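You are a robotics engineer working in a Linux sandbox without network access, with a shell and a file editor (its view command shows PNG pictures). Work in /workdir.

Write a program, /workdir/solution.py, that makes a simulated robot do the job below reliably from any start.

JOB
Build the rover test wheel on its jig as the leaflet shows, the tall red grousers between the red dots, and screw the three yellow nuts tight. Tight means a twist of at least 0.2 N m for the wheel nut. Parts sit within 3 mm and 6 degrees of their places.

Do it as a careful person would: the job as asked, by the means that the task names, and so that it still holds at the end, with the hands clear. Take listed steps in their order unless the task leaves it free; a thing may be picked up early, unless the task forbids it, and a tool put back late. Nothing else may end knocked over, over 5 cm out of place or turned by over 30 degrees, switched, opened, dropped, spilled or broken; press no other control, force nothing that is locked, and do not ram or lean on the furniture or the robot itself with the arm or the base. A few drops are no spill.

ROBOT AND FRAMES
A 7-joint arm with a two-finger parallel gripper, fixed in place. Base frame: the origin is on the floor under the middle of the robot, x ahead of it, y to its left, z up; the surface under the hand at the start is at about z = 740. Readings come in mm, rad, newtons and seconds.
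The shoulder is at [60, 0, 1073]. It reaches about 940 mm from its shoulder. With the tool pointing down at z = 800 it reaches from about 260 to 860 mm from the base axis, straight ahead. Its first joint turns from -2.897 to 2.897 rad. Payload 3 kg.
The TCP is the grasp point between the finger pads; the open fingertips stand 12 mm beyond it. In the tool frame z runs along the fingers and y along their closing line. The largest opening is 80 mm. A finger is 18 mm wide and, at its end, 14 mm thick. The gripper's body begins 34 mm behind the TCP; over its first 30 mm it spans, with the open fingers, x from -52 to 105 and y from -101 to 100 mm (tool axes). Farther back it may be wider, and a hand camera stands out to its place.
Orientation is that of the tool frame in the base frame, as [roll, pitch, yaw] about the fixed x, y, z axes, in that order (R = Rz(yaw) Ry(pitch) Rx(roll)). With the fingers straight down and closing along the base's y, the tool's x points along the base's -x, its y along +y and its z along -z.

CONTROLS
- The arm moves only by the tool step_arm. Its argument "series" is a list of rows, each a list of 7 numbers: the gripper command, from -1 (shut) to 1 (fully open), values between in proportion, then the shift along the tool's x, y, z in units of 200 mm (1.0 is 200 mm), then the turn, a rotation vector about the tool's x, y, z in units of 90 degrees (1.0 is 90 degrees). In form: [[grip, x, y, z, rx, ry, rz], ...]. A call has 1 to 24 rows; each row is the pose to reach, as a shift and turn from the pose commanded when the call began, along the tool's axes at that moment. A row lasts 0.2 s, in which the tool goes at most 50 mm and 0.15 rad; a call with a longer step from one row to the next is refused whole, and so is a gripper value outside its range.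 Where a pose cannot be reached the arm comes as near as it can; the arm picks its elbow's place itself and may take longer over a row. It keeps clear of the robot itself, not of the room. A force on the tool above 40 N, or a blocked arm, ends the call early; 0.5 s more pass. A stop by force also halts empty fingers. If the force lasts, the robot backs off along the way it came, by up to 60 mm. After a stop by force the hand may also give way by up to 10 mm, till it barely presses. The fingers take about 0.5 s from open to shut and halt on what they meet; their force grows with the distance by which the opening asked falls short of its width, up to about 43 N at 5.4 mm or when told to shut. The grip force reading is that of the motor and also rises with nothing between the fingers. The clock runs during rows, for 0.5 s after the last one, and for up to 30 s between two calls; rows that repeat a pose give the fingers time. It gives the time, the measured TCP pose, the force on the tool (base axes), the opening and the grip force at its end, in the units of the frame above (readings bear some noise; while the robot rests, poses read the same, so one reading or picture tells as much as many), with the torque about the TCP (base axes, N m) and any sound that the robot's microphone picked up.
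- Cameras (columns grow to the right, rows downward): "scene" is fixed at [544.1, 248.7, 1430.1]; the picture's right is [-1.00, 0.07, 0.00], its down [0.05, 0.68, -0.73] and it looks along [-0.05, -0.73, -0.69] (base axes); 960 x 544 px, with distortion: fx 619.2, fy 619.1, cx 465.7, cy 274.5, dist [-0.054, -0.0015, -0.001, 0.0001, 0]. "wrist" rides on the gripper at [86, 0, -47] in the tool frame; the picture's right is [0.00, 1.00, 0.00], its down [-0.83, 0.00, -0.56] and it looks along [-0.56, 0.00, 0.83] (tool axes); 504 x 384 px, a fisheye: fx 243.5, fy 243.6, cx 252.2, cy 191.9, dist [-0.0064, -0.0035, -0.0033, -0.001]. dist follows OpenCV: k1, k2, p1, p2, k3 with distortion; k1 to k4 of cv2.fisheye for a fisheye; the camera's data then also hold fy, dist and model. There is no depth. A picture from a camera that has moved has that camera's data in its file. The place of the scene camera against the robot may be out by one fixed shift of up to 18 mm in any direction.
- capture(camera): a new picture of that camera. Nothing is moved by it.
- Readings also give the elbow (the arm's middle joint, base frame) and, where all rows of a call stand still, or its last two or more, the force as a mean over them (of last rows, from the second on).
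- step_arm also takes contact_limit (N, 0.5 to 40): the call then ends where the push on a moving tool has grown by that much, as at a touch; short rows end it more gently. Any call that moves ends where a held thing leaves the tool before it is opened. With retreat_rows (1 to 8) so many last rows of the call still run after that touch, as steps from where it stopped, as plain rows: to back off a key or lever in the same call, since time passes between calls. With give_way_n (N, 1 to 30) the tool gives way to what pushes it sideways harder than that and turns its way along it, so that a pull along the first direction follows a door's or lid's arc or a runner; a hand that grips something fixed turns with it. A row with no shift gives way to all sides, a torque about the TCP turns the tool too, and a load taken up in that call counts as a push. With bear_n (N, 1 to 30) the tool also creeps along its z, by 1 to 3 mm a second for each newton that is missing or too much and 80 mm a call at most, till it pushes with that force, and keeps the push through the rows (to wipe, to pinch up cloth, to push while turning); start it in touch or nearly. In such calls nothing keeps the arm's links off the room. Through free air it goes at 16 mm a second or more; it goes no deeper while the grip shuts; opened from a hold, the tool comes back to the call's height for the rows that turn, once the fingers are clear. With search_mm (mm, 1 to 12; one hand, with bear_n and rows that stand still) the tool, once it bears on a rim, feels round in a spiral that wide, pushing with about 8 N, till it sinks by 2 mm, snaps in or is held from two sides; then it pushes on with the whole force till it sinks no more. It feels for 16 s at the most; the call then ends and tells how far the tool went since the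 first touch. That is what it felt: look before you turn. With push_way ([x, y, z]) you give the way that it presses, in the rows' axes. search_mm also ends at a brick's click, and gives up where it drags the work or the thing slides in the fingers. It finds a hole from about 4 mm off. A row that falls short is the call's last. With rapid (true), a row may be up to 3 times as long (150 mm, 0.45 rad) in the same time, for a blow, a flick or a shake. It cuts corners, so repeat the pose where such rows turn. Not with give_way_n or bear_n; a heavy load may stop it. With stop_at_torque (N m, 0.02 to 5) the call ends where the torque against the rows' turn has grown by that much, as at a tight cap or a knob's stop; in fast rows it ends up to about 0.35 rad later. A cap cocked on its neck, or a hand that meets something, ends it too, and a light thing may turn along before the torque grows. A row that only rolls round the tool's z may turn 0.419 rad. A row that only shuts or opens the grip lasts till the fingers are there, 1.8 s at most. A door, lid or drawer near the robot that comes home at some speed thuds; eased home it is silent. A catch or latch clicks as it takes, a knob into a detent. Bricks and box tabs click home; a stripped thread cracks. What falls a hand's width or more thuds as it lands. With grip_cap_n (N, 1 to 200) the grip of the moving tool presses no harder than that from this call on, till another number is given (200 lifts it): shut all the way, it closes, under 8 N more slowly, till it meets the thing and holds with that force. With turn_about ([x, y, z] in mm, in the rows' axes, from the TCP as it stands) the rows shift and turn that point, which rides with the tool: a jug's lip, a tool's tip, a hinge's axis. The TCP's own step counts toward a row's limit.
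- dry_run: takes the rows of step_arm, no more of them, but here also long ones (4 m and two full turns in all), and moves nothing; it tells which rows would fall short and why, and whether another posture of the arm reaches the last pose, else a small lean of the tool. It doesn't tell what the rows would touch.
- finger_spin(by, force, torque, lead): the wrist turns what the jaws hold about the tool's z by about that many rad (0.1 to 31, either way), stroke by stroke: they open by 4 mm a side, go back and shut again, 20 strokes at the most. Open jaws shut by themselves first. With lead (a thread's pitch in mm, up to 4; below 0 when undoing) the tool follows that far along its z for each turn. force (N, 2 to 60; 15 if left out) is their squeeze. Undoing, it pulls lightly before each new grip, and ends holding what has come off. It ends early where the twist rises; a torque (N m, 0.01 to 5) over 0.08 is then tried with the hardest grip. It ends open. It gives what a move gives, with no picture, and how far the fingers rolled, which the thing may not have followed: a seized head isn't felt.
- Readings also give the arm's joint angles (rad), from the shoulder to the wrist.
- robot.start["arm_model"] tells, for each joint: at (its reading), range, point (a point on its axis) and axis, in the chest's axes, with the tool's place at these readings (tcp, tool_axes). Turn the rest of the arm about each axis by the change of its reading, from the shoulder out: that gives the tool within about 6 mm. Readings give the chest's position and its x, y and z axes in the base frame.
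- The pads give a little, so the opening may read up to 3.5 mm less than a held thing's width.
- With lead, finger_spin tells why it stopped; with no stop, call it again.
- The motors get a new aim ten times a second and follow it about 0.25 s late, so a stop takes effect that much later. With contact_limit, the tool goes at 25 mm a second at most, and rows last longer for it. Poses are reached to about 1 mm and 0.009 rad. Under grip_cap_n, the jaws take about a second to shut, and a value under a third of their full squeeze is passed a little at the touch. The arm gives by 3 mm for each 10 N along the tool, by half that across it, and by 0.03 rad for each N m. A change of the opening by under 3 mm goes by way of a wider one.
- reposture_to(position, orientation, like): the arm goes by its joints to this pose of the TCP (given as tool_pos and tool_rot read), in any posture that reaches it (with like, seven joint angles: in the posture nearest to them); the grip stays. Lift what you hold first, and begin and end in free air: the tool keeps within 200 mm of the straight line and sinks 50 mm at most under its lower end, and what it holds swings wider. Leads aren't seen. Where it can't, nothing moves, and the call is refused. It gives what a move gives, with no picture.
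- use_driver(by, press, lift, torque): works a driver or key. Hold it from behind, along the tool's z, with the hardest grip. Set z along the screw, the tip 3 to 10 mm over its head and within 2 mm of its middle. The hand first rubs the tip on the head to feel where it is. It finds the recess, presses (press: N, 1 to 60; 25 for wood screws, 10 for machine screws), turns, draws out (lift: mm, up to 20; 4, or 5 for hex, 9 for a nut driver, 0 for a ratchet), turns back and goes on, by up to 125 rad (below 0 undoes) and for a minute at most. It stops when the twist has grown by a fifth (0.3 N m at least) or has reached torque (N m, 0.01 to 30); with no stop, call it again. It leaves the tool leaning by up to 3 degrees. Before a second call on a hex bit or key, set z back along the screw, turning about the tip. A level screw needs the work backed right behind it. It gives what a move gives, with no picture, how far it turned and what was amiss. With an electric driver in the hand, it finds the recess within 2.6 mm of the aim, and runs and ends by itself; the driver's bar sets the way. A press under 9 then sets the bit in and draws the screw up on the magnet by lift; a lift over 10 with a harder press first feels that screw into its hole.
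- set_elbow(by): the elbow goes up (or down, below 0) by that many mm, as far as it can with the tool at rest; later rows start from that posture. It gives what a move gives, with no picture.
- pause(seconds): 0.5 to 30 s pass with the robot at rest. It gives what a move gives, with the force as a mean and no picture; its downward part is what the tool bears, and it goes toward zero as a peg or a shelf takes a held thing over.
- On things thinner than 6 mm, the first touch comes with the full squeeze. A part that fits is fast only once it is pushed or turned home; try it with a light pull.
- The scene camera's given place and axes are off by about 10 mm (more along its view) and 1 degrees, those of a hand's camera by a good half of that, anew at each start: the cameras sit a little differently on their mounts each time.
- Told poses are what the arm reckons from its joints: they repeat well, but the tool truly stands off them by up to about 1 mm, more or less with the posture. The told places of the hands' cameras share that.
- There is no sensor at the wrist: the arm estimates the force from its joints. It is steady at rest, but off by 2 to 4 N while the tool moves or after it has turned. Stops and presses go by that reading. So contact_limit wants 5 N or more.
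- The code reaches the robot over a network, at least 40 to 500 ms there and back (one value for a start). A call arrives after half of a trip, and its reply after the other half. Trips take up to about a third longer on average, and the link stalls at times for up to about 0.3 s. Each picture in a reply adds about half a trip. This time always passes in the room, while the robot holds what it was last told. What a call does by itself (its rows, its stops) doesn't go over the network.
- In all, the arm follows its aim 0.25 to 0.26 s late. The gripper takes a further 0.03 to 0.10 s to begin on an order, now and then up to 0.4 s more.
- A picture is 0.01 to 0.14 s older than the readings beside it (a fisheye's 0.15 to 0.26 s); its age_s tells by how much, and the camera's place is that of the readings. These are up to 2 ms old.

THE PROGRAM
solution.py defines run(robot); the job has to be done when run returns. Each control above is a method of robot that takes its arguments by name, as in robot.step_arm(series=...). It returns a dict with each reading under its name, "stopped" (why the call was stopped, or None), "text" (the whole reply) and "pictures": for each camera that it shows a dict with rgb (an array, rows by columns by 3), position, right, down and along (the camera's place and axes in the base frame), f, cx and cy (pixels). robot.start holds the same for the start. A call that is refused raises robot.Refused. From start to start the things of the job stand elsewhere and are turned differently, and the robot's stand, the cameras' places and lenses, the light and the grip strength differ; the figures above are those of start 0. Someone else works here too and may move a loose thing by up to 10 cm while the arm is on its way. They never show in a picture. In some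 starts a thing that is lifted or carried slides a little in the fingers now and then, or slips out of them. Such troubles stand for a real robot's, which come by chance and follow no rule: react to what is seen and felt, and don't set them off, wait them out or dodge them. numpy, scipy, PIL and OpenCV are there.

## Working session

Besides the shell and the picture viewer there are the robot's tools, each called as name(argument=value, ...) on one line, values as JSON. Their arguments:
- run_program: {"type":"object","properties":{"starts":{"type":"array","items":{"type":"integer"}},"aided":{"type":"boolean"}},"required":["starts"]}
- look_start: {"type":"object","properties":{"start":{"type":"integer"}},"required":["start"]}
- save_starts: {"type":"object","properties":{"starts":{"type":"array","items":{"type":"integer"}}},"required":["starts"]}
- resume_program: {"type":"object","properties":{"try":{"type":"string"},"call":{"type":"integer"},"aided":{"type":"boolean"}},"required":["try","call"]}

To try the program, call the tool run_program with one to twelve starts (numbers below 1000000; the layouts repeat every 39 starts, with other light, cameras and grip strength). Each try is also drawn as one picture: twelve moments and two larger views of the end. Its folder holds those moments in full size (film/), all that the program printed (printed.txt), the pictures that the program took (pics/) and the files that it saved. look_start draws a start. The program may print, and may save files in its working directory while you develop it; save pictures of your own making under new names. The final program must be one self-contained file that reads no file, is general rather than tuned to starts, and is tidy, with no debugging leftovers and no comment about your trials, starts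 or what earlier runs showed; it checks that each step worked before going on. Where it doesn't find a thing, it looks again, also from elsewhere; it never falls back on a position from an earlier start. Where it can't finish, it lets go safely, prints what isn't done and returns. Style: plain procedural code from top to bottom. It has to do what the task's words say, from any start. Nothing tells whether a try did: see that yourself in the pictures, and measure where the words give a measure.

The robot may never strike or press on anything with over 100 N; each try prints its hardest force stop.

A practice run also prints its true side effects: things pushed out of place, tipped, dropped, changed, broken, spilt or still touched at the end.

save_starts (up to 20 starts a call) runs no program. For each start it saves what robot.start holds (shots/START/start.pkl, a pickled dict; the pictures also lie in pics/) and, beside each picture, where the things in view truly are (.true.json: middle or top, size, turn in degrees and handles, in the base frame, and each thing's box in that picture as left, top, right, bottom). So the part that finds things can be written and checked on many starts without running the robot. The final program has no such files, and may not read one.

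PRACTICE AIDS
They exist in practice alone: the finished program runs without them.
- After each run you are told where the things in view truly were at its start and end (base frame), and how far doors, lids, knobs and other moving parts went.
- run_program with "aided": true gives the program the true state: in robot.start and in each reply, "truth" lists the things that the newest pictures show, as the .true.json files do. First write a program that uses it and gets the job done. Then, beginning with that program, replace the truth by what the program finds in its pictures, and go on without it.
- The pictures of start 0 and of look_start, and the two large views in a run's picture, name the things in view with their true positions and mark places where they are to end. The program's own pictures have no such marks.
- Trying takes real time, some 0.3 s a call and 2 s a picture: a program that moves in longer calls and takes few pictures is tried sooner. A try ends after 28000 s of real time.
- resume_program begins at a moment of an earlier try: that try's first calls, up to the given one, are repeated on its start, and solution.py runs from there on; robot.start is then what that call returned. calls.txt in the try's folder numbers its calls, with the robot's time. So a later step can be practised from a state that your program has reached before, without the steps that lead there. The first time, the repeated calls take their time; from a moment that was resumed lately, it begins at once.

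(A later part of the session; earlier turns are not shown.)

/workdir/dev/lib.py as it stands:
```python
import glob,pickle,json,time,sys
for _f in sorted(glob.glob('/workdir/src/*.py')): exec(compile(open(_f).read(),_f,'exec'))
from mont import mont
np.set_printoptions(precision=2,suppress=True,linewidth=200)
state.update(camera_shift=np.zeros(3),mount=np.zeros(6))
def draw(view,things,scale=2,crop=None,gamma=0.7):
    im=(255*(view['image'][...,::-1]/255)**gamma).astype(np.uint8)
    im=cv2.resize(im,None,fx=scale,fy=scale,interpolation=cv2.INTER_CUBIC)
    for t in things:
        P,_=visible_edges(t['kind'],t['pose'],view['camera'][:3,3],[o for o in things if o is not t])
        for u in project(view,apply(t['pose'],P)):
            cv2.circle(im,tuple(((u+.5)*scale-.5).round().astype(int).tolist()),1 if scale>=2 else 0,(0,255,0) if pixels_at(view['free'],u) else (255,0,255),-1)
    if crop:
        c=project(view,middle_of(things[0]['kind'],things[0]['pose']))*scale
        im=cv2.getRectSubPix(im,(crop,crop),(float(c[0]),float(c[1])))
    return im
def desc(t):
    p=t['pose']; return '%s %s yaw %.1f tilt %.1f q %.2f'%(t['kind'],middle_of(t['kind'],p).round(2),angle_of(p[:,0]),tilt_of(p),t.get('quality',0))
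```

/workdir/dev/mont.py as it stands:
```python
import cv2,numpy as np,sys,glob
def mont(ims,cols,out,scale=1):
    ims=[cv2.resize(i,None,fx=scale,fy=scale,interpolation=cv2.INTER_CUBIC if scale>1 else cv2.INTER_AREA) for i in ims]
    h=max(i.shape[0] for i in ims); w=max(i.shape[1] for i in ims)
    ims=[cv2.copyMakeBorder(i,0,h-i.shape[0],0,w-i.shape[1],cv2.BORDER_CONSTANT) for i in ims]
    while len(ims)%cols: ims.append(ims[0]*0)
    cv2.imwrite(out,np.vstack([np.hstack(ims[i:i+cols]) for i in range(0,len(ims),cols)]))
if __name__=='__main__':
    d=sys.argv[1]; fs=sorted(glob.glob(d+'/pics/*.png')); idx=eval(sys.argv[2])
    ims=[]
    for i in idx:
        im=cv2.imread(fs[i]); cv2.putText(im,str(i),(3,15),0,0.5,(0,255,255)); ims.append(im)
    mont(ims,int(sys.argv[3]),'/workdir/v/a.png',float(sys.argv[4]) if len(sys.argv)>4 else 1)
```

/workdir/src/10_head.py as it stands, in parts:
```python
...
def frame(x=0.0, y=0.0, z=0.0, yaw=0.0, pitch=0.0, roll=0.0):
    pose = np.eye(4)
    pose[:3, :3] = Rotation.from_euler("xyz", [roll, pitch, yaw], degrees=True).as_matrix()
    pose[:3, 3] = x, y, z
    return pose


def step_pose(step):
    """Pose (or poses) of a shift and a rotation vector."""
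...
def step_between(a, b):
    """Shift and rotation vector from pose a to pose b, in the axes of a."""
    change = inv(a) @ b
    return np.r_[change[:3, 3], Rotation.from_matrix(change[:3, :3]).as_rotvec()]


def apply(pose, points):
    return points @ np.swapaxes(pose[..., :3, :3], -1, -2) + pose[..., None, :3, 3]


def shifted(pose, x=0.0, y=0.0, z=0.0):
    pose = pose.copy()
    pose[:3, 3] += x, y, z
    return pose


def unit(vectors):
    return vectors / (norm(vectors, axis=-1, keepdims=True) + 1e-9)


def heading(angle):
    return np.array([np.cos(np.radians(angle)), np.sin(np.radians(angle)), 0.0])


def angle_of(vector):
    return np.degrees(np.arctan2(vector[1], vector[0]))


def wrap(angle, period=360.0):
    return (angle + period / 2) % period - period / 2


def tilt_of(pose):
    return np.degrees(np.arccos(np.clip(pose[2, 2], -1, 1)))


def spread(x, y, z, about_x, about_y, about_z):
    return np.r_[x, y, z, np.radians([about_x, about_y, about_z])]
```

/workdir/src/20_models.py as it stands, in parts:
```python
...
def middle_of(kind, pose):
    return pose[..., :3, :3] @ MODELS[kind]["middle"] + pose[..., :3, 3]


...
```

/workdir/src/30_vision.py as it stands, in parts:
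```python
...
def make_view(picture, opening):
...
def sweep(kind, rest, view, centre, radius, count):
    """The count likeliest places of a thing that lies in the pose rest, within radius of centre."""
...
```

View /workdir/shots/10/pics/000_scene.png

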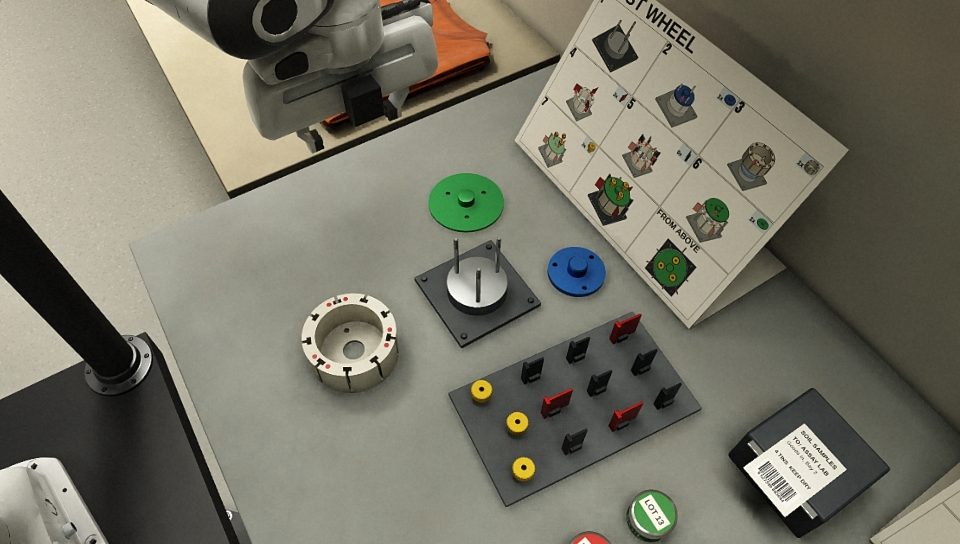

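```bash
cd /workdir/dev && python3 -c "
from mont import *
mont([cv2.imread(f'../shots/{i}/pics/000_scene.png') for i in range(0,20)],4,'/workdir/v/a.png',0.5)
"
cat > t9.py <<'E'
from lib import *
L=pickle.load(open('../runs/004_start10/log.pkl','rb'))
state.update(camera_shift=np.array([1,.2,1.45]),mount=np.array([-0.01,6.75,5.93,.01307,.00951,.00078]))
T={'jig':frame(-15.31,637.14,740,90),'rim':frame(-21.43,448.89,740,51.6),'flange':frame(30.06,776.17,740,102.4),'keeper':frame(-164.56,710.25,740,90.3),'board':frame(191,655,740,84),'leaflet':frame(-24.3,847.2,740,90.4)@MODELS['leaflet']['rests'][0]}
ims=[]
for i,k in [(0,'rim'),(3,'rim'),(7,'jig'),(9,'jig'),(12,'keeper'),(16,'flange'),(18,'board'),(26,'leaflet')]:
    t0=time.time()
    v=make_view(L[i]['pic'],80); t1=time.time()
    f=fit(k,T[k]@frame(3,-2,0,4),[v],spread(5,5,.1,.1,.1,6))
    print(i,desc(f),(f['pose'][:3,3]-T[k][:3,3]).round(2),round(t1-t0,2),round(time.time()-t1,2))
    im=draw(v,[f],1); im[v['free']==0]//=2; ims.append(im)
mont(ims,4,'../v/b.png')
E
python3 t9.py
```

```text
0 rim [-21.48 448.89 765.01] yaw 51.5 tilt 0.0 q 0.77 [-0.07 -0.01  0.01] 0.11 0.14
3 rim [-21.46 448.93 765.02] yaw 51.6 tilt 0.0 q 0.90 [-0.04  0.02  0.02] 0.06 0.12
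7 jig [-15.4  636.89 792.52] yaw 90.1 tilt 0.1 q 0.70 [-0.14 -0.23  0.02] 0.06 0.11
9 jig [-15.09 637.1  792.54] yaw 90.0 tilt 0.0 q 0.66 [ 0.19 -0.01  0.04] 0.06 0.11
12 keeper [-164.54  710.46  748.24] yaw 90.3 tilt 0.0 q 0.86 [ 0.02  0.21 -0.01] 0.05 0.12
16 flange [ 29.93 776.37 751.24] yaw 102.5 tilt 0.0 q 0.80 [-0.13  0.2  -0.01] 0.06 0.11
18 board [190.09 654.05 742.94] yaw 84.2 tilt 0.0 q 0.76 [-0.91 -0.95 -0.06] 0.06 0.11
26 leaflet [-21.87 924.55 872.66] yaw 92.7 tilt 30.0 q 0.48 [ 0.08  1.   -1.44] 0.06 0.1
```

View /workdir/v/a.png

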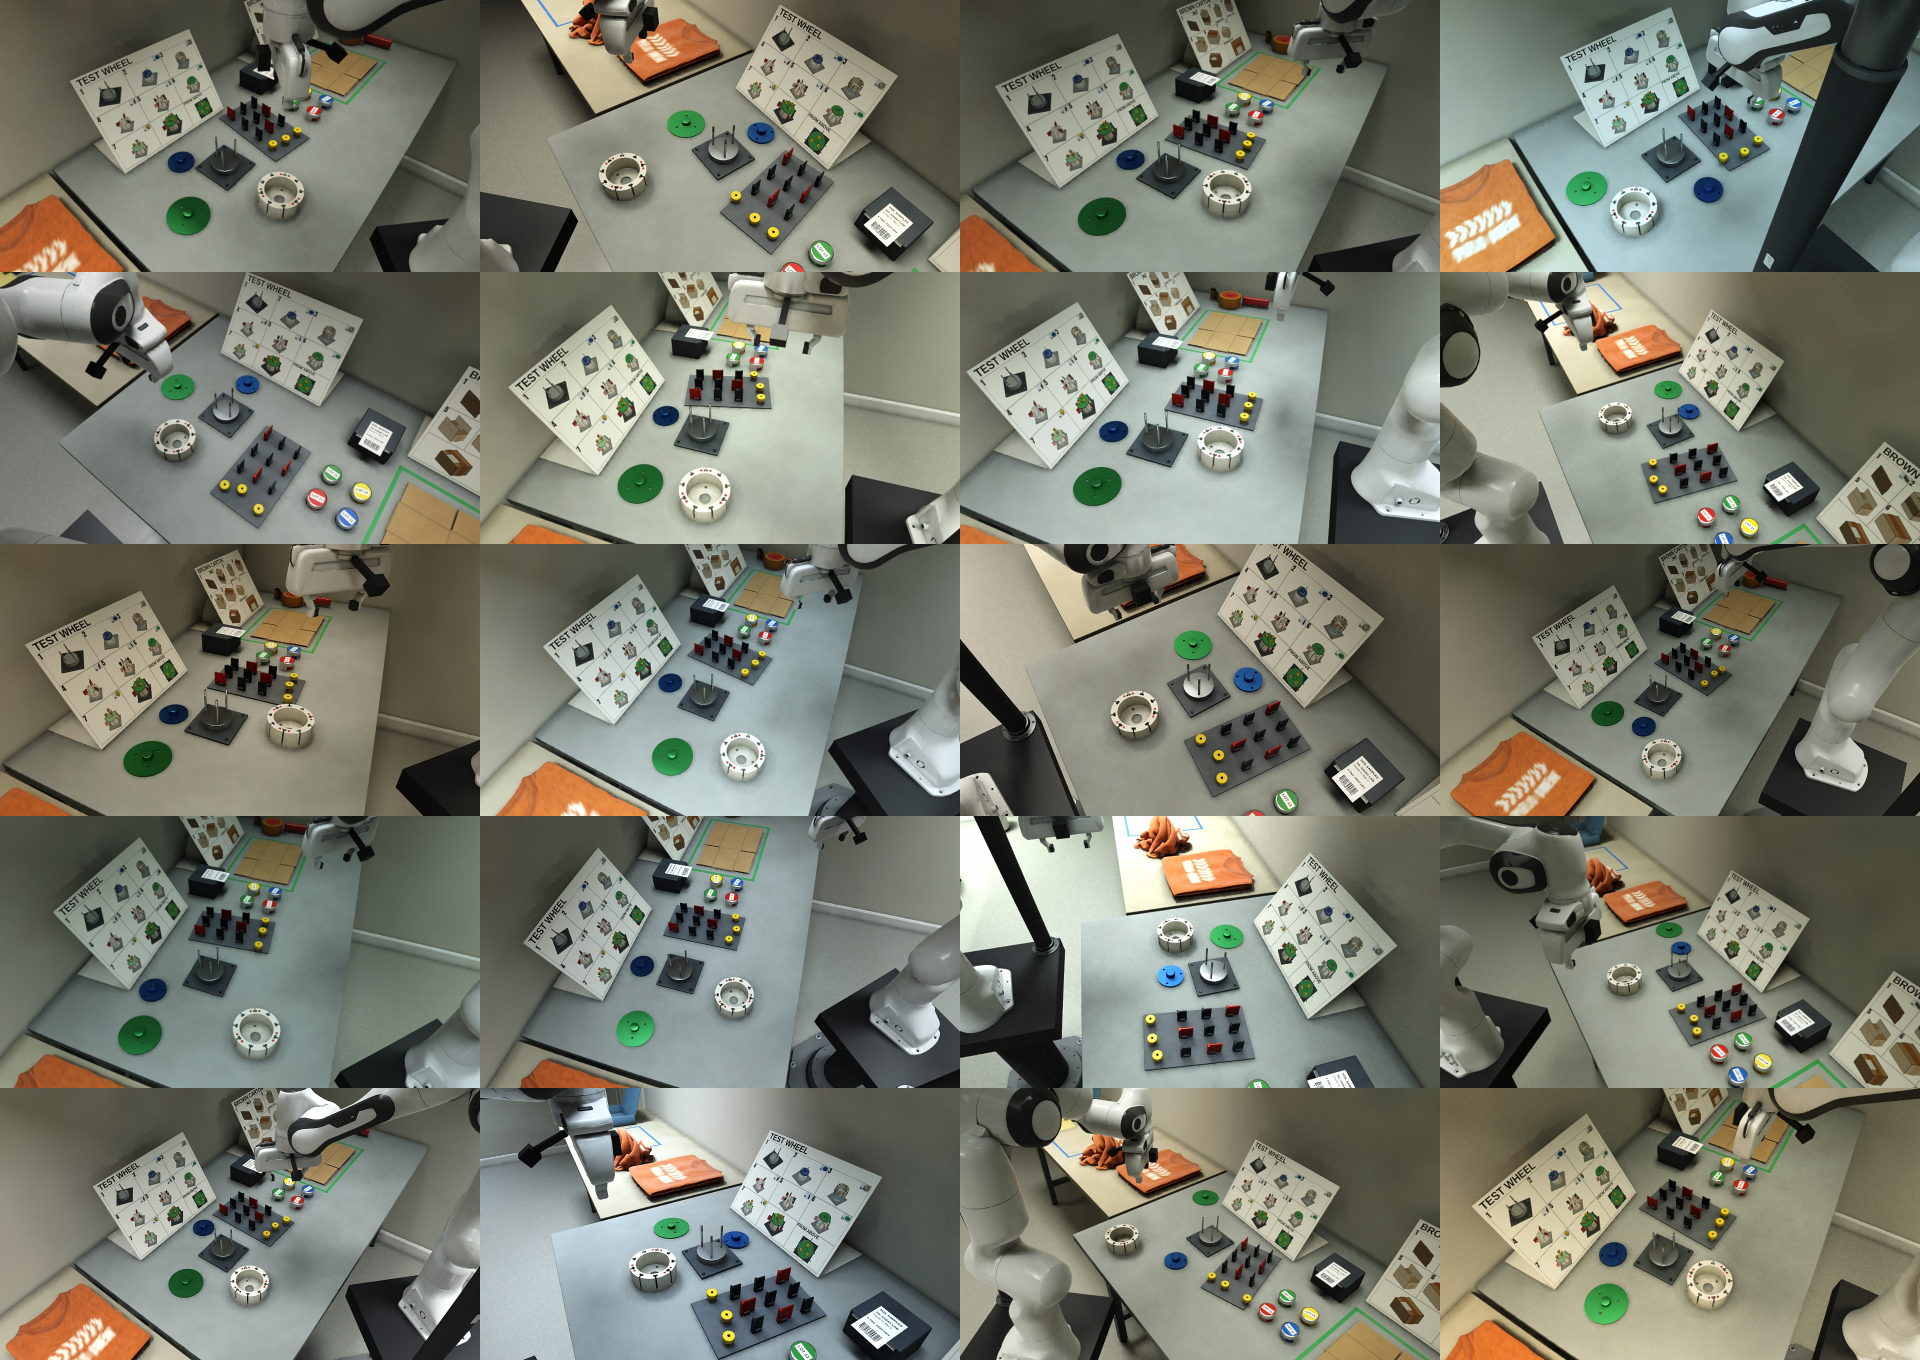

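View /workdir/v/b.png

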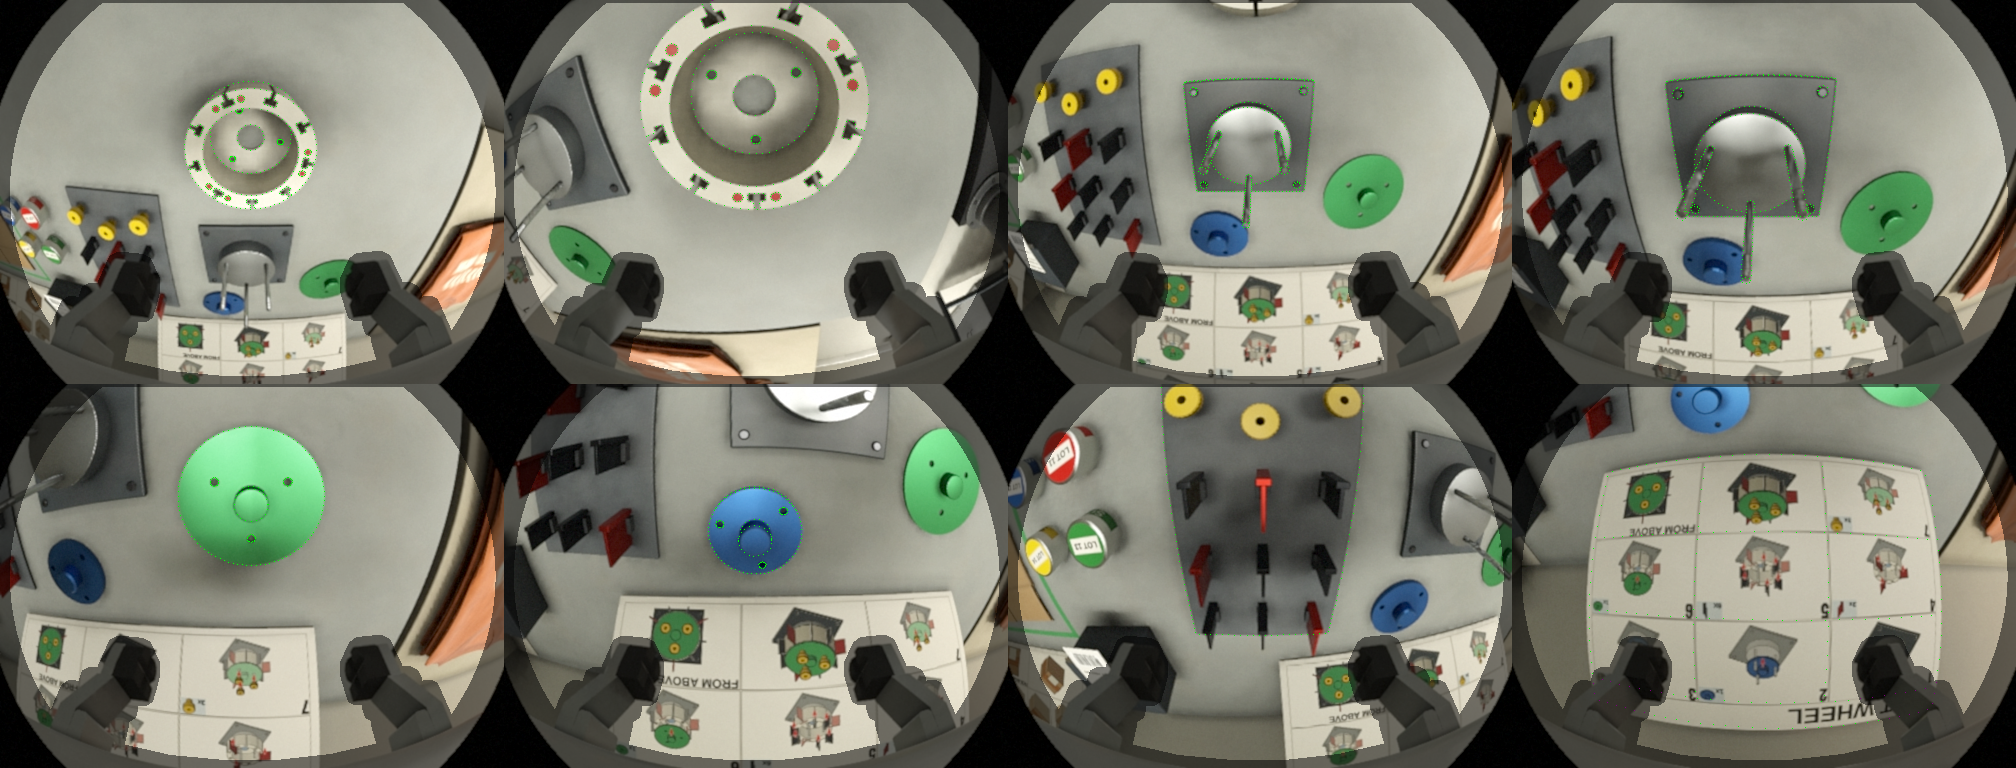

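```bash
cd /workdir && python3 -c "
import pickle,json,numpy as np
for i in range(0,40):
    s=pickle.load(open(f'shots/{i}/start.pkl','rb'))
    T=json.load(open(f'shots/{i}/pics/000_scene.true.json'))['things']
    print(i,s['chest position'],s['arm_model']['point'][0],s['tool_pos'],s['tool_rot'],min(t['foot_top_z'][0] for t in T),s['pictures']['wrist']['f'],s['pictures']['wrist']['rgb'].shape,s['pictures']['scene'].get('model'),set(t['name'] for t in T)-{'hub flange','slotted rim','tall grouser','low grouser','keeper disc','wheel nut','parts board'})
"; cat runs/009_start10/printed.txt | cut -c1-260 | head -40; ls runs/009_start10 runs/009_start10/pics | head -30; cat runs/009_start10/pics/*0*_wrist.json | head -c 700
```

```text
0 [-0.2, 0.2, 1073.0] [60.0, 0.0, 0.0] [417.2, -240.3, 1105.1] [3.14, -0.002, 3.141] 740.0 243.5 (384, 504, 3) radial set()
1 [0.1, -0.0, 1073.0] [60.0, 0.0, 0.0] [310.5, 447.9, 1088.6] [-3.141, 0.0, -3.141] 740.0 243.5 (384, 504, 3) radial set()
2 [-0.0, 0.0, 1073.1] [60.0, 0.0, 0.0] [474.0, 103.9, 1032.4] [-3.142, 0.0, -3.141] 740.0 243.5 (384, 504, 3) radial {'sample tin'}
3 [0.1, -0.1, 1073.0] [60.0, 0.0, 0.0] [99.5, 514.5, 1030.0] [3.138, -0.002, -3.141] 740.0 243.5 (384, 504, 3) radial set()
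4 [-0.0, 0.0, 1073.1] [60.0, 0.0, 0.0] [440.3, 203.7, 1060.7] [-3.141, 0.0, -3.142] 740.0 243.5 (384, 504, 3) radial set()
5 [0.0, 0.0, 1073.2] [60.0, 0.0, 0.0] [120.3, 451.9, 1118.6] [3.141, 0.0, -3.14] 740.0 243.5 (384, 504, 3) radial set()
6 [0.0, -0.0, 1073.1] [60.0, 0.0, 0.0] [392.1, -200.7, 1068.9] [3.141, 0.0, -3.14] 740.0 243.5 (384, 504, 3) radial set()
7 [-0.0, 0.1, 1072.9] [60.0, 0.0, 0.0] [397.9, 348.3, 1130.2] [-3.14, -0.002, -3.141] 740.0 243.5 (384, 504, 3) radial set()
8 [-0.0, 0.2, 1073.0] [60.0, 0.0, 0.0] [298.6, 382.3, 1107.5] [-3.142, 0.0, 3.141] 740.0 243.5 (384, 504, 3) radial set()
9 [-0.1, 0.0, 1072.8] [60.0, 0.0, 0.0] [400.4, 238.1, 1078.5] [-3.141, 0.0, 3.142] 740.0 243.5 (384, 504, 3) radial {'sample tin'}
10 [0.0, 0.1, 1073.0] [60.0, 0.0, 0.0] [-114.3, 537.1, 1029.4] [3.14, -0.003, -3.14] 740.0 243.5 (384, 504, 3) radial set()
11 [0.0, 0.1, 1073.0] [60.0, 0.0, 0.0] [505.3, -186.0, 1119.6] [3.141, 0.0, 3.141] 740.0 243.5 (384, 504, 3) radial {'sample tin'}
12 [0.0, -0.1, 1073.1] [60.0, 0.0, 0.0] [544.0, 41.8, 1074.3] [3.141, 0.0, -3.14] 740.0 243.5 (384, 504, 3) radial {'sample tin'}
13 [0.0, -0.2, 1073.0] [60.0, 0.0, 0.0] [539.0, -47.7, 1047.1] [-3.141, 0.0, -3.141] 740.0 243.5 (384, 504, 3) radial {'sample tin'}
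14 [-0.1, 0.0, 1073.0] [60.0, 0.0, 0.0] [-161.6, 339.6, 1093.0] [-3.141, 0.0, -3.141] 740.0 243.5 (384, 504, 3) radial set()
15 [0.0, 0.0, 1073.1] [60.0, 0.0, 0.0] [408.0, 101.3, 1118.4] [-3.142, 0.0, -3.142] 740.0 243.5 (384, 504, 3) radial set()
16 [0.1, -0.1, 1072.9] [60.0, 0.0, 0.0] [403.8, 387.7, 1026.7] [-3.141, 0.0, -3.141] 740.0 243.5 (384, 504, 3) radial set()
17 [0.1, 0.0, 1073.0] [60.0, 0.0, 0.0] [368.1, 274.7, 1066.8] [-3.142, -0.002, -3.14] 740.0 243.5 (384, 504, 3) radial set()
18 [0.0, -0.1, 1073.0] [60.0, 0.0, 0.0] [205.1, 520.2, 1027.0] [-3.141, 0.0, 3.14] 740.0 243.5 (384, 504, 3) radial set()
19 [-0.1, -0.2, 1072.9] [60.0, 0.0, 0.0] [495.7, -88.0, 1101.7] [-3.14, 0.002, -3.14] 740.0 243.5 (384, 504, 3) radial set()
20 [0.1, 0.0, 1072.9] [60.0, 0.0, 0.0] [463.6, -246.2, 1049.9] [3.14, 0.0, 3.141] 740.0 243.5 (384, 504, 3) radial {'sample tin'}
21 [0.0, -0.2, 1073.0] [60.0, 0.0, 0.0] [206.1, -346.6, 1120.1] [3.142, 0.0, 3.142] 740.0 243.5 (384, 504, 3) radial set()
22 [-0.0, 0.1, 1073.1] [60.0, 0.0, 0.0] [402.3, 270.4, 1068.4] [-3.14, -0.002, 3.142] 740.0 243.5 (384, 504, 3) radial set()
23 [-0.1, 0.1, 1072.8] [60.0, 0.0, 0.0] [252.9, 364.0, 1029.0] [3.142, 0.0, 3.142] 740.0 243.5 (384, 504, 3) radial set()
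24 [0.0, -0.1, 1073.0] [60.0, 0.0, 0.0] [317.6, -301.0, 1084.5] [3.14, -0.002, 3.14] 740.0 243.5 (384, 504, 3) radial set()
25 [0.1, -0.1, 1072.7] [60.0, 0.0, 0.0] [83.7, 525.8, 1131.7] [-3.14, 0.0, 3.14] 740.0 243.5 (384, 504, 3) radial set()
26 [0.0, 0.2, 1072.9] [60.0, 0.0, 0.0] [418.3, 361.9, 1038.8] [3.141, 0.0, -3.142] 740.0 243.5 (384, 504, 3) radial {'sample tin'}
27 [-0.0, -0.1, 1073.0] [60.0, 0.0, 0.0] [334.6, 351.3, 1114.6] [-3.142, 0.0, -3.141] 740.0 243.5 (384, 504, 3) radial set()
28 [-0.1, 0.1, 1073.0] [60.0, 0.0, 0.0] [393.5, 285.1, 1042.5] [3.137, 0.0, 3.136] 740.0 243.5 (384, 504, 3) radial {'sample tin'}
29 [-0.1, 0.1, 1073.0] [60.0, 0.0, 0.0] [391.2, 126.9, 1070.6] [-3.141, 0.0, -3.141] 740.0 243.5 (384, 504, 3) radial set()
30 [0.0, -0.1, 1073.0] [60.0, 0.0, 0.0] [460.5, -51.4, 1041.1] [-3.142, 0.0, 3.141] 740.0 243.5 (384, 504, 3) radial set()
31 [-0.2, -0.0, 1073.0] [60.0, 0.0, 0.0] [201.5, 444.3, 1078.1] [-3.14, 0.0, 3.14] 740.0 243.5 (384, 504, 3) radial set()
32 [-0.1, 0.0, 1072.9] [60.0, 0.0, 0.0] [-223.8, 344.4, 1072.3] [3.142, 0.0, 3.14] 740.0 243.5 (384, 504, 3) radial set()
33 [0.2, 0.0, 1073.1] [60.0, 0.0, 0.0] [-23.1, 443.3, 1045.7] [-3.14, -0.002, 3.14] 740.0 243.5 (384, 504, 3) radial set()
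34 [0.0, -0.0, 1073.1] [60.0, 0.0, 0.0] [133.0, 385.6, 1061.8] [-3.141, 0.0, -3.142] 740.0 243.5 (384, 504, 3) radial set()
35 [-0.1, -0.1, 1073.0] [60.0, 0.0, 0.0] [477.2, 86.2, 1049.2] [3.141, 0.001, 3.141] 740.0 243.5 (384, 504, 3) radial set()
36 [-0.1, 0.1, 1072.9] [60.0, 0.0, 0.0] [177.1, -402.1, 1111.9] [3.142, 0.0, -3.14] 740.0 243.5 (384, 504, 3) radial set()
37 [0.0, 0.1, 1073.0] [60.0, 0.0, 0.0] [370.5, 419.8, 1071.9] [3.14, 0.0, 3.14] 740.0 243.5 (384, 504, 3) radial set()
38 [-0.1, 0.0, 1072.9] [60.0, 0.0, 0.0] [354.4, 412.4, 1126.4] [3.141, 0.0, 3.141] 740.0 243.5 (384, 504, 3) radial {'sample tin'}
39 [0.0, -0.1, 1073.0] [60.0, 0.0, 0.0] [466.7, -131.6, 1024.6] [-3.142, 0.0, 3.14] 740.0 243.5 (384, 504, 3) radial set()
 t 305.8 p [-15.4, 669.8, 858.6] F [2.4, -0.8, 0.1] T [0.07, 0.38, 0.1] op 40.5 0.0  {}
snap 0 a p [-15.24 669.99 858.52] err [0.07 0.85 0.02] [1.92 0.28 3.59] read [-0.16 -0.19  0.08]
[([-15.0, 669.0, 846.0], 44.0)] 7321.172023773193
 t 307.0 p [-15.0, 669.0, 858.9] F [2.7, -3.7, 0.3] T [0.07, 0.37, 0.06] op 24.6 42.0  {}
roll t 310.7 p [-14.9, 668.8, 858.5] F [0.9, -0.7, -3.9] T [0.23, -0.4, -0.71] op 24.3 42.0  {'out of reach, approached as far as the arm can': "row 12 (row 12: the arm would meet the robot's body; short by 0.0 mm and 0.419 rad)"}
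[-3.14, -0.003, 2.258] [2.468, 0.962, -0.979, 1.658, 0.913, 1.038, 2.068]
snap 1 a p [-15.04 668.98 858.32] err [-0.14  0.18 -0.18] [ 2.39  0.25 -0.76] read [ 0.14 -0.18  0.18]
[([-15.0, 669.0, 845.0], 152.0)] 7331.840869426727
 t 311.9 p [-15.5, 669.2, 858.6] F [-1.3, 1.2, -3.9] T [0.26, -0.51, -0.72] op 36.5 0.1  {}
roll t 314.1 p [-15.3, 669.4, 859.1] F [-1.8, 1.3, 0.1] T [-0.14, -0.22, -0.16] op 36.5 0.0  {}
[-3.138, 0.0, -1.223] [2.175, 0.735, -0.569, 1.693, 0.49, 0.86, -0.522]
 t 315.4 p [-15.8, 669.1, 857.4] F [-0.9, 0.8, -0.4] T [-0.04, -0.08, -0.12] op 36.5 0.2  {}
spin t 340.4 p [-15.7, 669.8, 857.1] F [-0.8, 1.0, -0.2] T [-0.11, -0.18, -0.09] op 39.2 0.0 the twist at the wrist rose to the torque asked fo {'fingers rolled': 2.164, 'strokes': 3}
the twist at the wrist rose to the torque asked for
snap 2 a p [-15.47 669.91 857.43] err [0.23 0.11 0.33] [-0.06  0.28 -1.31] read [-0.33 -0.81 -0.03]
[([-15.0, 669.0, 845.0], 14.0)] 7373.369792461395
spin t 353.4 p [-15.3, 669.7, 857.0] F [-1.9, 0.8, -0.8] T [-0.06, -0.16, -0.14] op 38.1 0.1 the twist at the wrist rose to the torque asked fo {'fingers rolled': 0.035, 'strokes': 2}
the twist at the wrist rose to the torque asked for
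snap 3 a p [-15.11 669.85 857.02] err [0.19 0.15 0.02] [ 0.12 -0.41 -1.63] read [-0.69 -0.75  0.38]
[([-15.0, 669.0, 845.0], -1.0)] 7395.860273599625
spin t 365.4 p [-15.2, 669.7, 857.0] F [-1.2, 0.1, 0.6] T [0.07, -0.21, -0.08] op 38.1 0.1 the twist at the wrist rose to the torque asked fo {'fingers rolled': 0.035, 'strokes': 2}
the twist at the wrist rose to the torque asked for
snap 4 a p [-15.12 669.69 857.08] err [ 0.08 -0.01  0.08] [ 0.71 -0.37 -0.77] read [-0.68 -0.59  0.32]
[([-15.0, 669.0, 845.0], -13.0)] 7416.247318983078
 t 369.0 p [-15.1, 669.1, 857.8] F [-1.6, 0.1, 0.5] T [-0.03, -0.16, 0.04] op 36.2 0.0  {}
 t 370.1 p [-15.2, 669.1, 857.9] F [-2.3, 2.4, 0.1] T [-0.28, -0.27, 0.07] op 24.6 41.4  {}
roll t 371.0 p [-15.2, 669.0, 857.9] F [-0.5, 2.2, -0.2] T [-0.33, -0.23, -0.09] op 24.8 42.0 stopped in row 2: the torque grew by the amount as {}
[3.142, -0.002, 0.328] [1.185, 0.74, 0.578, 1.693, -0.51, 0.862, -1.487]
snap 5 a p [-15.03 669.38 857.52] err [ 0.17  0.38 -0.38] [ 0.66 -0.49 -0.08] read [-0.17 -0.38  0.38]
[([-15.0, 669.0, 845.0], -13.0)] 7424.5853724479675
 t 373.1 p [-15.2, 669.1, 857.9] F [0.7, 0.6, 0.1] T [-0.06, -0.13, 0.01] op 31.9 0.0  {}
 t 374.1 p [-15.2, 669.1, 857.8] F [1.7, -2.2, 1.7] T [0.19, -0.09, -0.01] op 24.8 42.1  {}
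roll t 375.1 p [-15.2, 669.0, 857.8] F [0.9, -1.7, 0.8] T [-0.25, 0.12, -0.1] op 24.8 42.3 stopped in row 2: the torque grew by the amount as {}
[-3.141, -0.002, 0.306] [1.187, 0.74, 0.574, 1.693, -0.506, 0.862, -1.466]
snap 6 a p [-15.12 669.12 857.45] err [ 0.08  0.12 -0.35] [-0.1  -0.4   0.18] read [-0.08 -0.12  0.35]
[([-15.0, 669.0, 845.0], -13.0)] 7431.83774805069
 t 376.9 p [-15.2, 669.0, 857.8] F [0.9, 0.2, -0.6] T [-0.05, 0.22, 0.02] op 31.9 0.0  {}
 t 377.9 p [-15.2, 669.1, 857.8] F [1.0, -0.9, -0.3] T [0.25, 0.31, 0.05] op 24.8 41.8  {}
roll t 380.2 p [-15.5, 669.1, 857.8] F [-1.4, -2.0, 1.6] T [0.22, 0.01, -0.17] op 24.3 42.3 stopped in row 7: the torque grew by the amount as {}
[-3.141, 0.002, 0.005] [1.225, 0.724, 0.529, 1.696, -0.459, 0.85, -1.194]
runs/009_start10:
calls.txt
film
film.png
log.pkl
pics
printed.txt
solution.py

runs/009_start10/pics:
181_wrist.json
181_wrist.png
184_wrist.json
184_wrist.png
190_wrist.json
190_wrist.png
192_wrist.json
192_wrist.png
195_wrist.json
195_wrist.png
199_wrist.json
199_wrist.png
203_wrist.json
203_wrist.png
207_wrist.json
207_wrist.png
212_wrist.json
212_wrist.png
{"position": [29.1, 596.2, 905.3], "right": [-0.8606, -0.5094, -0.0033], "down": [-0.4222, 0.7095, 0.5643], "along": [-0.2851, 0.487, -0.8256], "f": 243.5, "cx": 252.2, "cy": 191.9, "fy": 243.6, "dist": [-0.0064, -0.0035, -0.0033, -0.001], "model": "fisheye", "age_s": 0.242}{"position": [67.5, 695.1, 905.7], "right": [0.3014, -0.9535, -0.0004], "down": [-0.7895, -0.2498, 0.5606], "along": [-0.5346, -0.1687, -0.828], "f": 243.5, "cx": 252.2, "cy": 191.9, "fy": 243.6, "dist": [-0.0064, -0.0035, -0.0033, -0.001], "model": "fisheye", "age_s": 0.239}{"position": [71.3, 669.7, 905.3], "right": [0.0062, -1.0, -0.001], "down": [-0.8258, -0.0056, 0.564], "along":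 [-0.564, -0.0026, -0.8258], "f": 243.
```

```bash
cd /workdir && cat > src/40_arm.py <<'E'
# ---------------------------------------------------------------- the arm

DOWN = frame(pitch=180)


def azimuth_of(point):
    return angle_of(point - SHOULDER)


def stretch_of(tool):
    """Distance from the shoulder to the wrist; the straight arm spans 719 mm."""
    flange = tool[:3, 3] - 207 * tool[:3, 2] - SHOULDER
    along = flange @ tool[:3, 2]
    return np.hypot(norm(flange - along * tool[:3, 2]) - 88, along)


def tool_numbers(tool):
    """Position, lean from straight down as a rotation vector, the yaw at which the
    wrist is in the middle of its range, and the twist from there."""
    lean = unit(np.cross([0, 0, -1], tool[:3, 2])) * np.arccos(np.clip(-tool[2, 2], -1, 1))
    yaw = angle_of(Rotation.from_rotvec(-lean).apply(-tool[:3, 0]))
    middle = azimuth_of(tool[:3, 3] - 207 * tool[:3, 2]) + 48
    return np.r_[tool[:3, 3], lean, middle, wrap(yaw - middle)]


def tool_from(numbers):
    return step_pose(numbers[:6]) @ frame(yaw=numbers[6] + numbers[7]) @ DOWN


def path_through(waypoints, stride=45.0, turn=0.14):
    """Poses at most stride mm and turn rad apart that turn the wrist the way it can go."""
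    poses = []
    for start, end in zip(waypoints, waypoints[1:]):
        a, b = tool_numbers(start), tool_numbers(end)
        angle = norm(b[3:6] - a[3:6]) + np.radians(abs((b - a)[6:].sum()))
        count = int(max(norm(b[:3] - a[:3]) / stride, angle / turn)) + 1
        poses += [tool_from(a + (b - a) * (k + 1) / count) for k in range(count)]
    return poses


def record(reply):
    roll, pitch, yaw = np.degrees(reply["tool_rot"])
    state["tool"] = frame(*reply["tool_pos"], yaw, pitch, roll)
    state["opening"] = reply["opening"]
    note_reply(reply)  #D
    return reply


def send(steps, **options):
    """One row for each step (a shift and a rotation vector from the present pose)."""
    rows = [[float(v) for v in (state["grip"] / 40 - 1, *step[:3] / 200, *step[3:] / (np.pi / 2))] for step in steps]
    return record(state["robot"].step_arm(series=rows, **options))


def move(*waypoints, stride=45.0, turn=0.14, rest=0, **options):
    """Goes through the waypoints and stays for rest rows. Tells whether nothing stopped it."""
    poses = path_through([state["tool"], *waypoints], stride, turn)
    poses += poses[-1:] * rest
    start = state["tool"]
    for first in range(0, len(poses), 24):
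        batch = poses[first:first + 24]
        reply = send([step_between(start, pose) for pose in batch], **options)
        start = batch[-1]
        left = step_between(state["tool"], start)
        if reply["stopped"] or norm(left[:3]) > 8 or norm(left[3:]) > 0.06:
            return False
    return True


def set_grip(opening):
    state["grip"] = min(opening, 80.0)
    send(np.zeros((1, 6)))


def look(camera="wrist"):
    view = make_view(state["robot"].capture(camera=camera)["pictures"][camera], state["opening"])
    note_view(view)  #D
    return view


def view_pose(point, turn, distance, lean=0.0):
    """Tool pose from which the hand camera has the point well in view; at turn 0 it looks away from the robot."""
    slant = np.radians(22)
    spot = CAMERA[:3, 3] + distance * np.array([-np.sin(slant), 0, np.cos(slant)])
    tool = frame(*point, yaw=azimuth_of(point) + turn, pitch=lean) @ DOWN @ frame(*-spot)
    while stretch_of(tool) > 700:
        tool = shifted(tool, *-5 * heading(azimuth_of(tool[:3, 3])))
    return tool


E
cat > dev/debug.py <<'E'


import time as _time
np.set_printoptions(precision=2, suppress=True, linewidth=250)
_DBG = dict(t=0.0, n=0, t0=_time.time())
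_SKIP = ('t', 'tool_pos', 'tool_rot', 'contact_force', 'torque', 'opening', 'grasp_force', 'stopped', 'text', 'pictures',
         'truth', 'joint angles', 'elbow', 'chest position', 'chest axes', 'mean force', 'arm_model',
         "joints allow a turn about the tool's z of")


def note(*a):
    with open('log.txt', 'a') as f:
        print('[%d %.1f %.0f]' % (_DBG['n'], _DBG['t'], _time.time() - _DBG['t0']), *a, file=f)


def desc(t):
    if t is None:
        return 'None'
    p = t['pose']
    return '%s %s yaw %.1f tilt %.1f q %.2f' % (t['kind'], middle_of(t['kind'], p).round(2), angle_of(p[:, 0]), tilt_of(p), t.get('quality', 0))


def deg(step):
    return np.r_[step[:3], np.degrees(step[3:])].round(2)


def note_reply(r):
    if 'arm_model' not in r:
        _DBG['n'] += 1
    _DBG['t'] = r['t']
    note('    .', r['tool_pos'], 'F', r['contact_force'], 'op', r['opening'], r['grasp_force'], 'q', np.round(r['joint angles'], 1), (r['stopped'] or '')[:160],
         {k: v for k, v in r.items() if k not in _SKIP and not k.startswith('stopped')} or '')


def note_view(v):
    import pickle
    _DBG['n'] += 1
    with open('views.pkl', 'ab') as f:
        pickle.dump(dict(n=_DBG['n'], **{k: ([{a: b for a, b in t.items() if a != 'matches'} for t in x] if k == 'things' else x)
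                                        for k, x in state.items() if k in ('things', 'mount', 'camera_shift', 'opening', 'grip', 'tool', 'surface', 'held')}), f)
E
cat > dev/build.py <<'E'
import glob,sys,re
final='final' in sys.argv
extra=[a for a in sys.argv[1:] if a.endswith('.py')]
text=''.join(open(f).read().rstrip('\n')+'\n\n\n' for f in sorted(glob.glob('/workdir/src/*.py')))
if final:
    text=''.join(l for l in text.splitlines(True) if not l.rstrip().endswith('#D')).rstrip('\n')+'\n'
else:
    text+=open('/workdir/dev/debug.py').read()
    for e in extra: text+='\n\n'+open(e).read()
compile(text,'s','exec')
open('/workdir/solution.py','w').write(text)
print(len(text.splitlines()),'lines')
E
cat > dev/x_survey.py <<'E'
def run(robot):
    state.update(robot=robot,grip=80.0,mount=np.zeros(6),camera_shift=np.zeros(3))
    record(robot.start)
    v=make_view(robot.start['pictures']['scene'],80)
    c=v['camera']; ctr=c[:3,3]+c[:3,2]*(TABLE-c[2,3])/c[2,2]
    J=max([fit('jig',p,[v],spread(6,6,10,1,1,4)) for p in sweep('jig',np.eye(4),v,ctr,500,3)],key=lambda f:f['quality'])
    B=max([fit('board',p,[v],spread(6,6,10,1,1,4)) for p in sweep('board',np.eye(4),v,J['pose'][:3,3],300,2)],key=lambda f:f['quality'])
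    note(desc(J),desc(B))
    p=np.r_[J['pose'][:2,3],TABLE]; b=np.r_[B['pose'][:2,3],TABLE]
    move(view_pose(p,0,340),rest=2); v=look()
    J=max([fit('jig',q,[v],spread(6,6,10,1,1,4)) for q in sweep('jig',np.eye(4),v,p,120,2)],key=lambda f:f['quality'])
    note(desc(J))
    b+=np.r_[J['pose'][:2,3],TABLE]-p
    p=np.r_[J['pose'][:2,3],TABLE+30]
    for turn,d,lean in ((-85,220,0),(0,200,20),(90,220,0),(175,250,0)):
        move(view_pose(p,turn,d,lean),rest=2); look()
    for turn,d,lean in ((90,240,0),(20,260,0)):
        move(view_pose(b,turn,d,lean),rest=2); look()
E
python3 dev/build.py dev/x_survey.py
```

```text
660 lines
```

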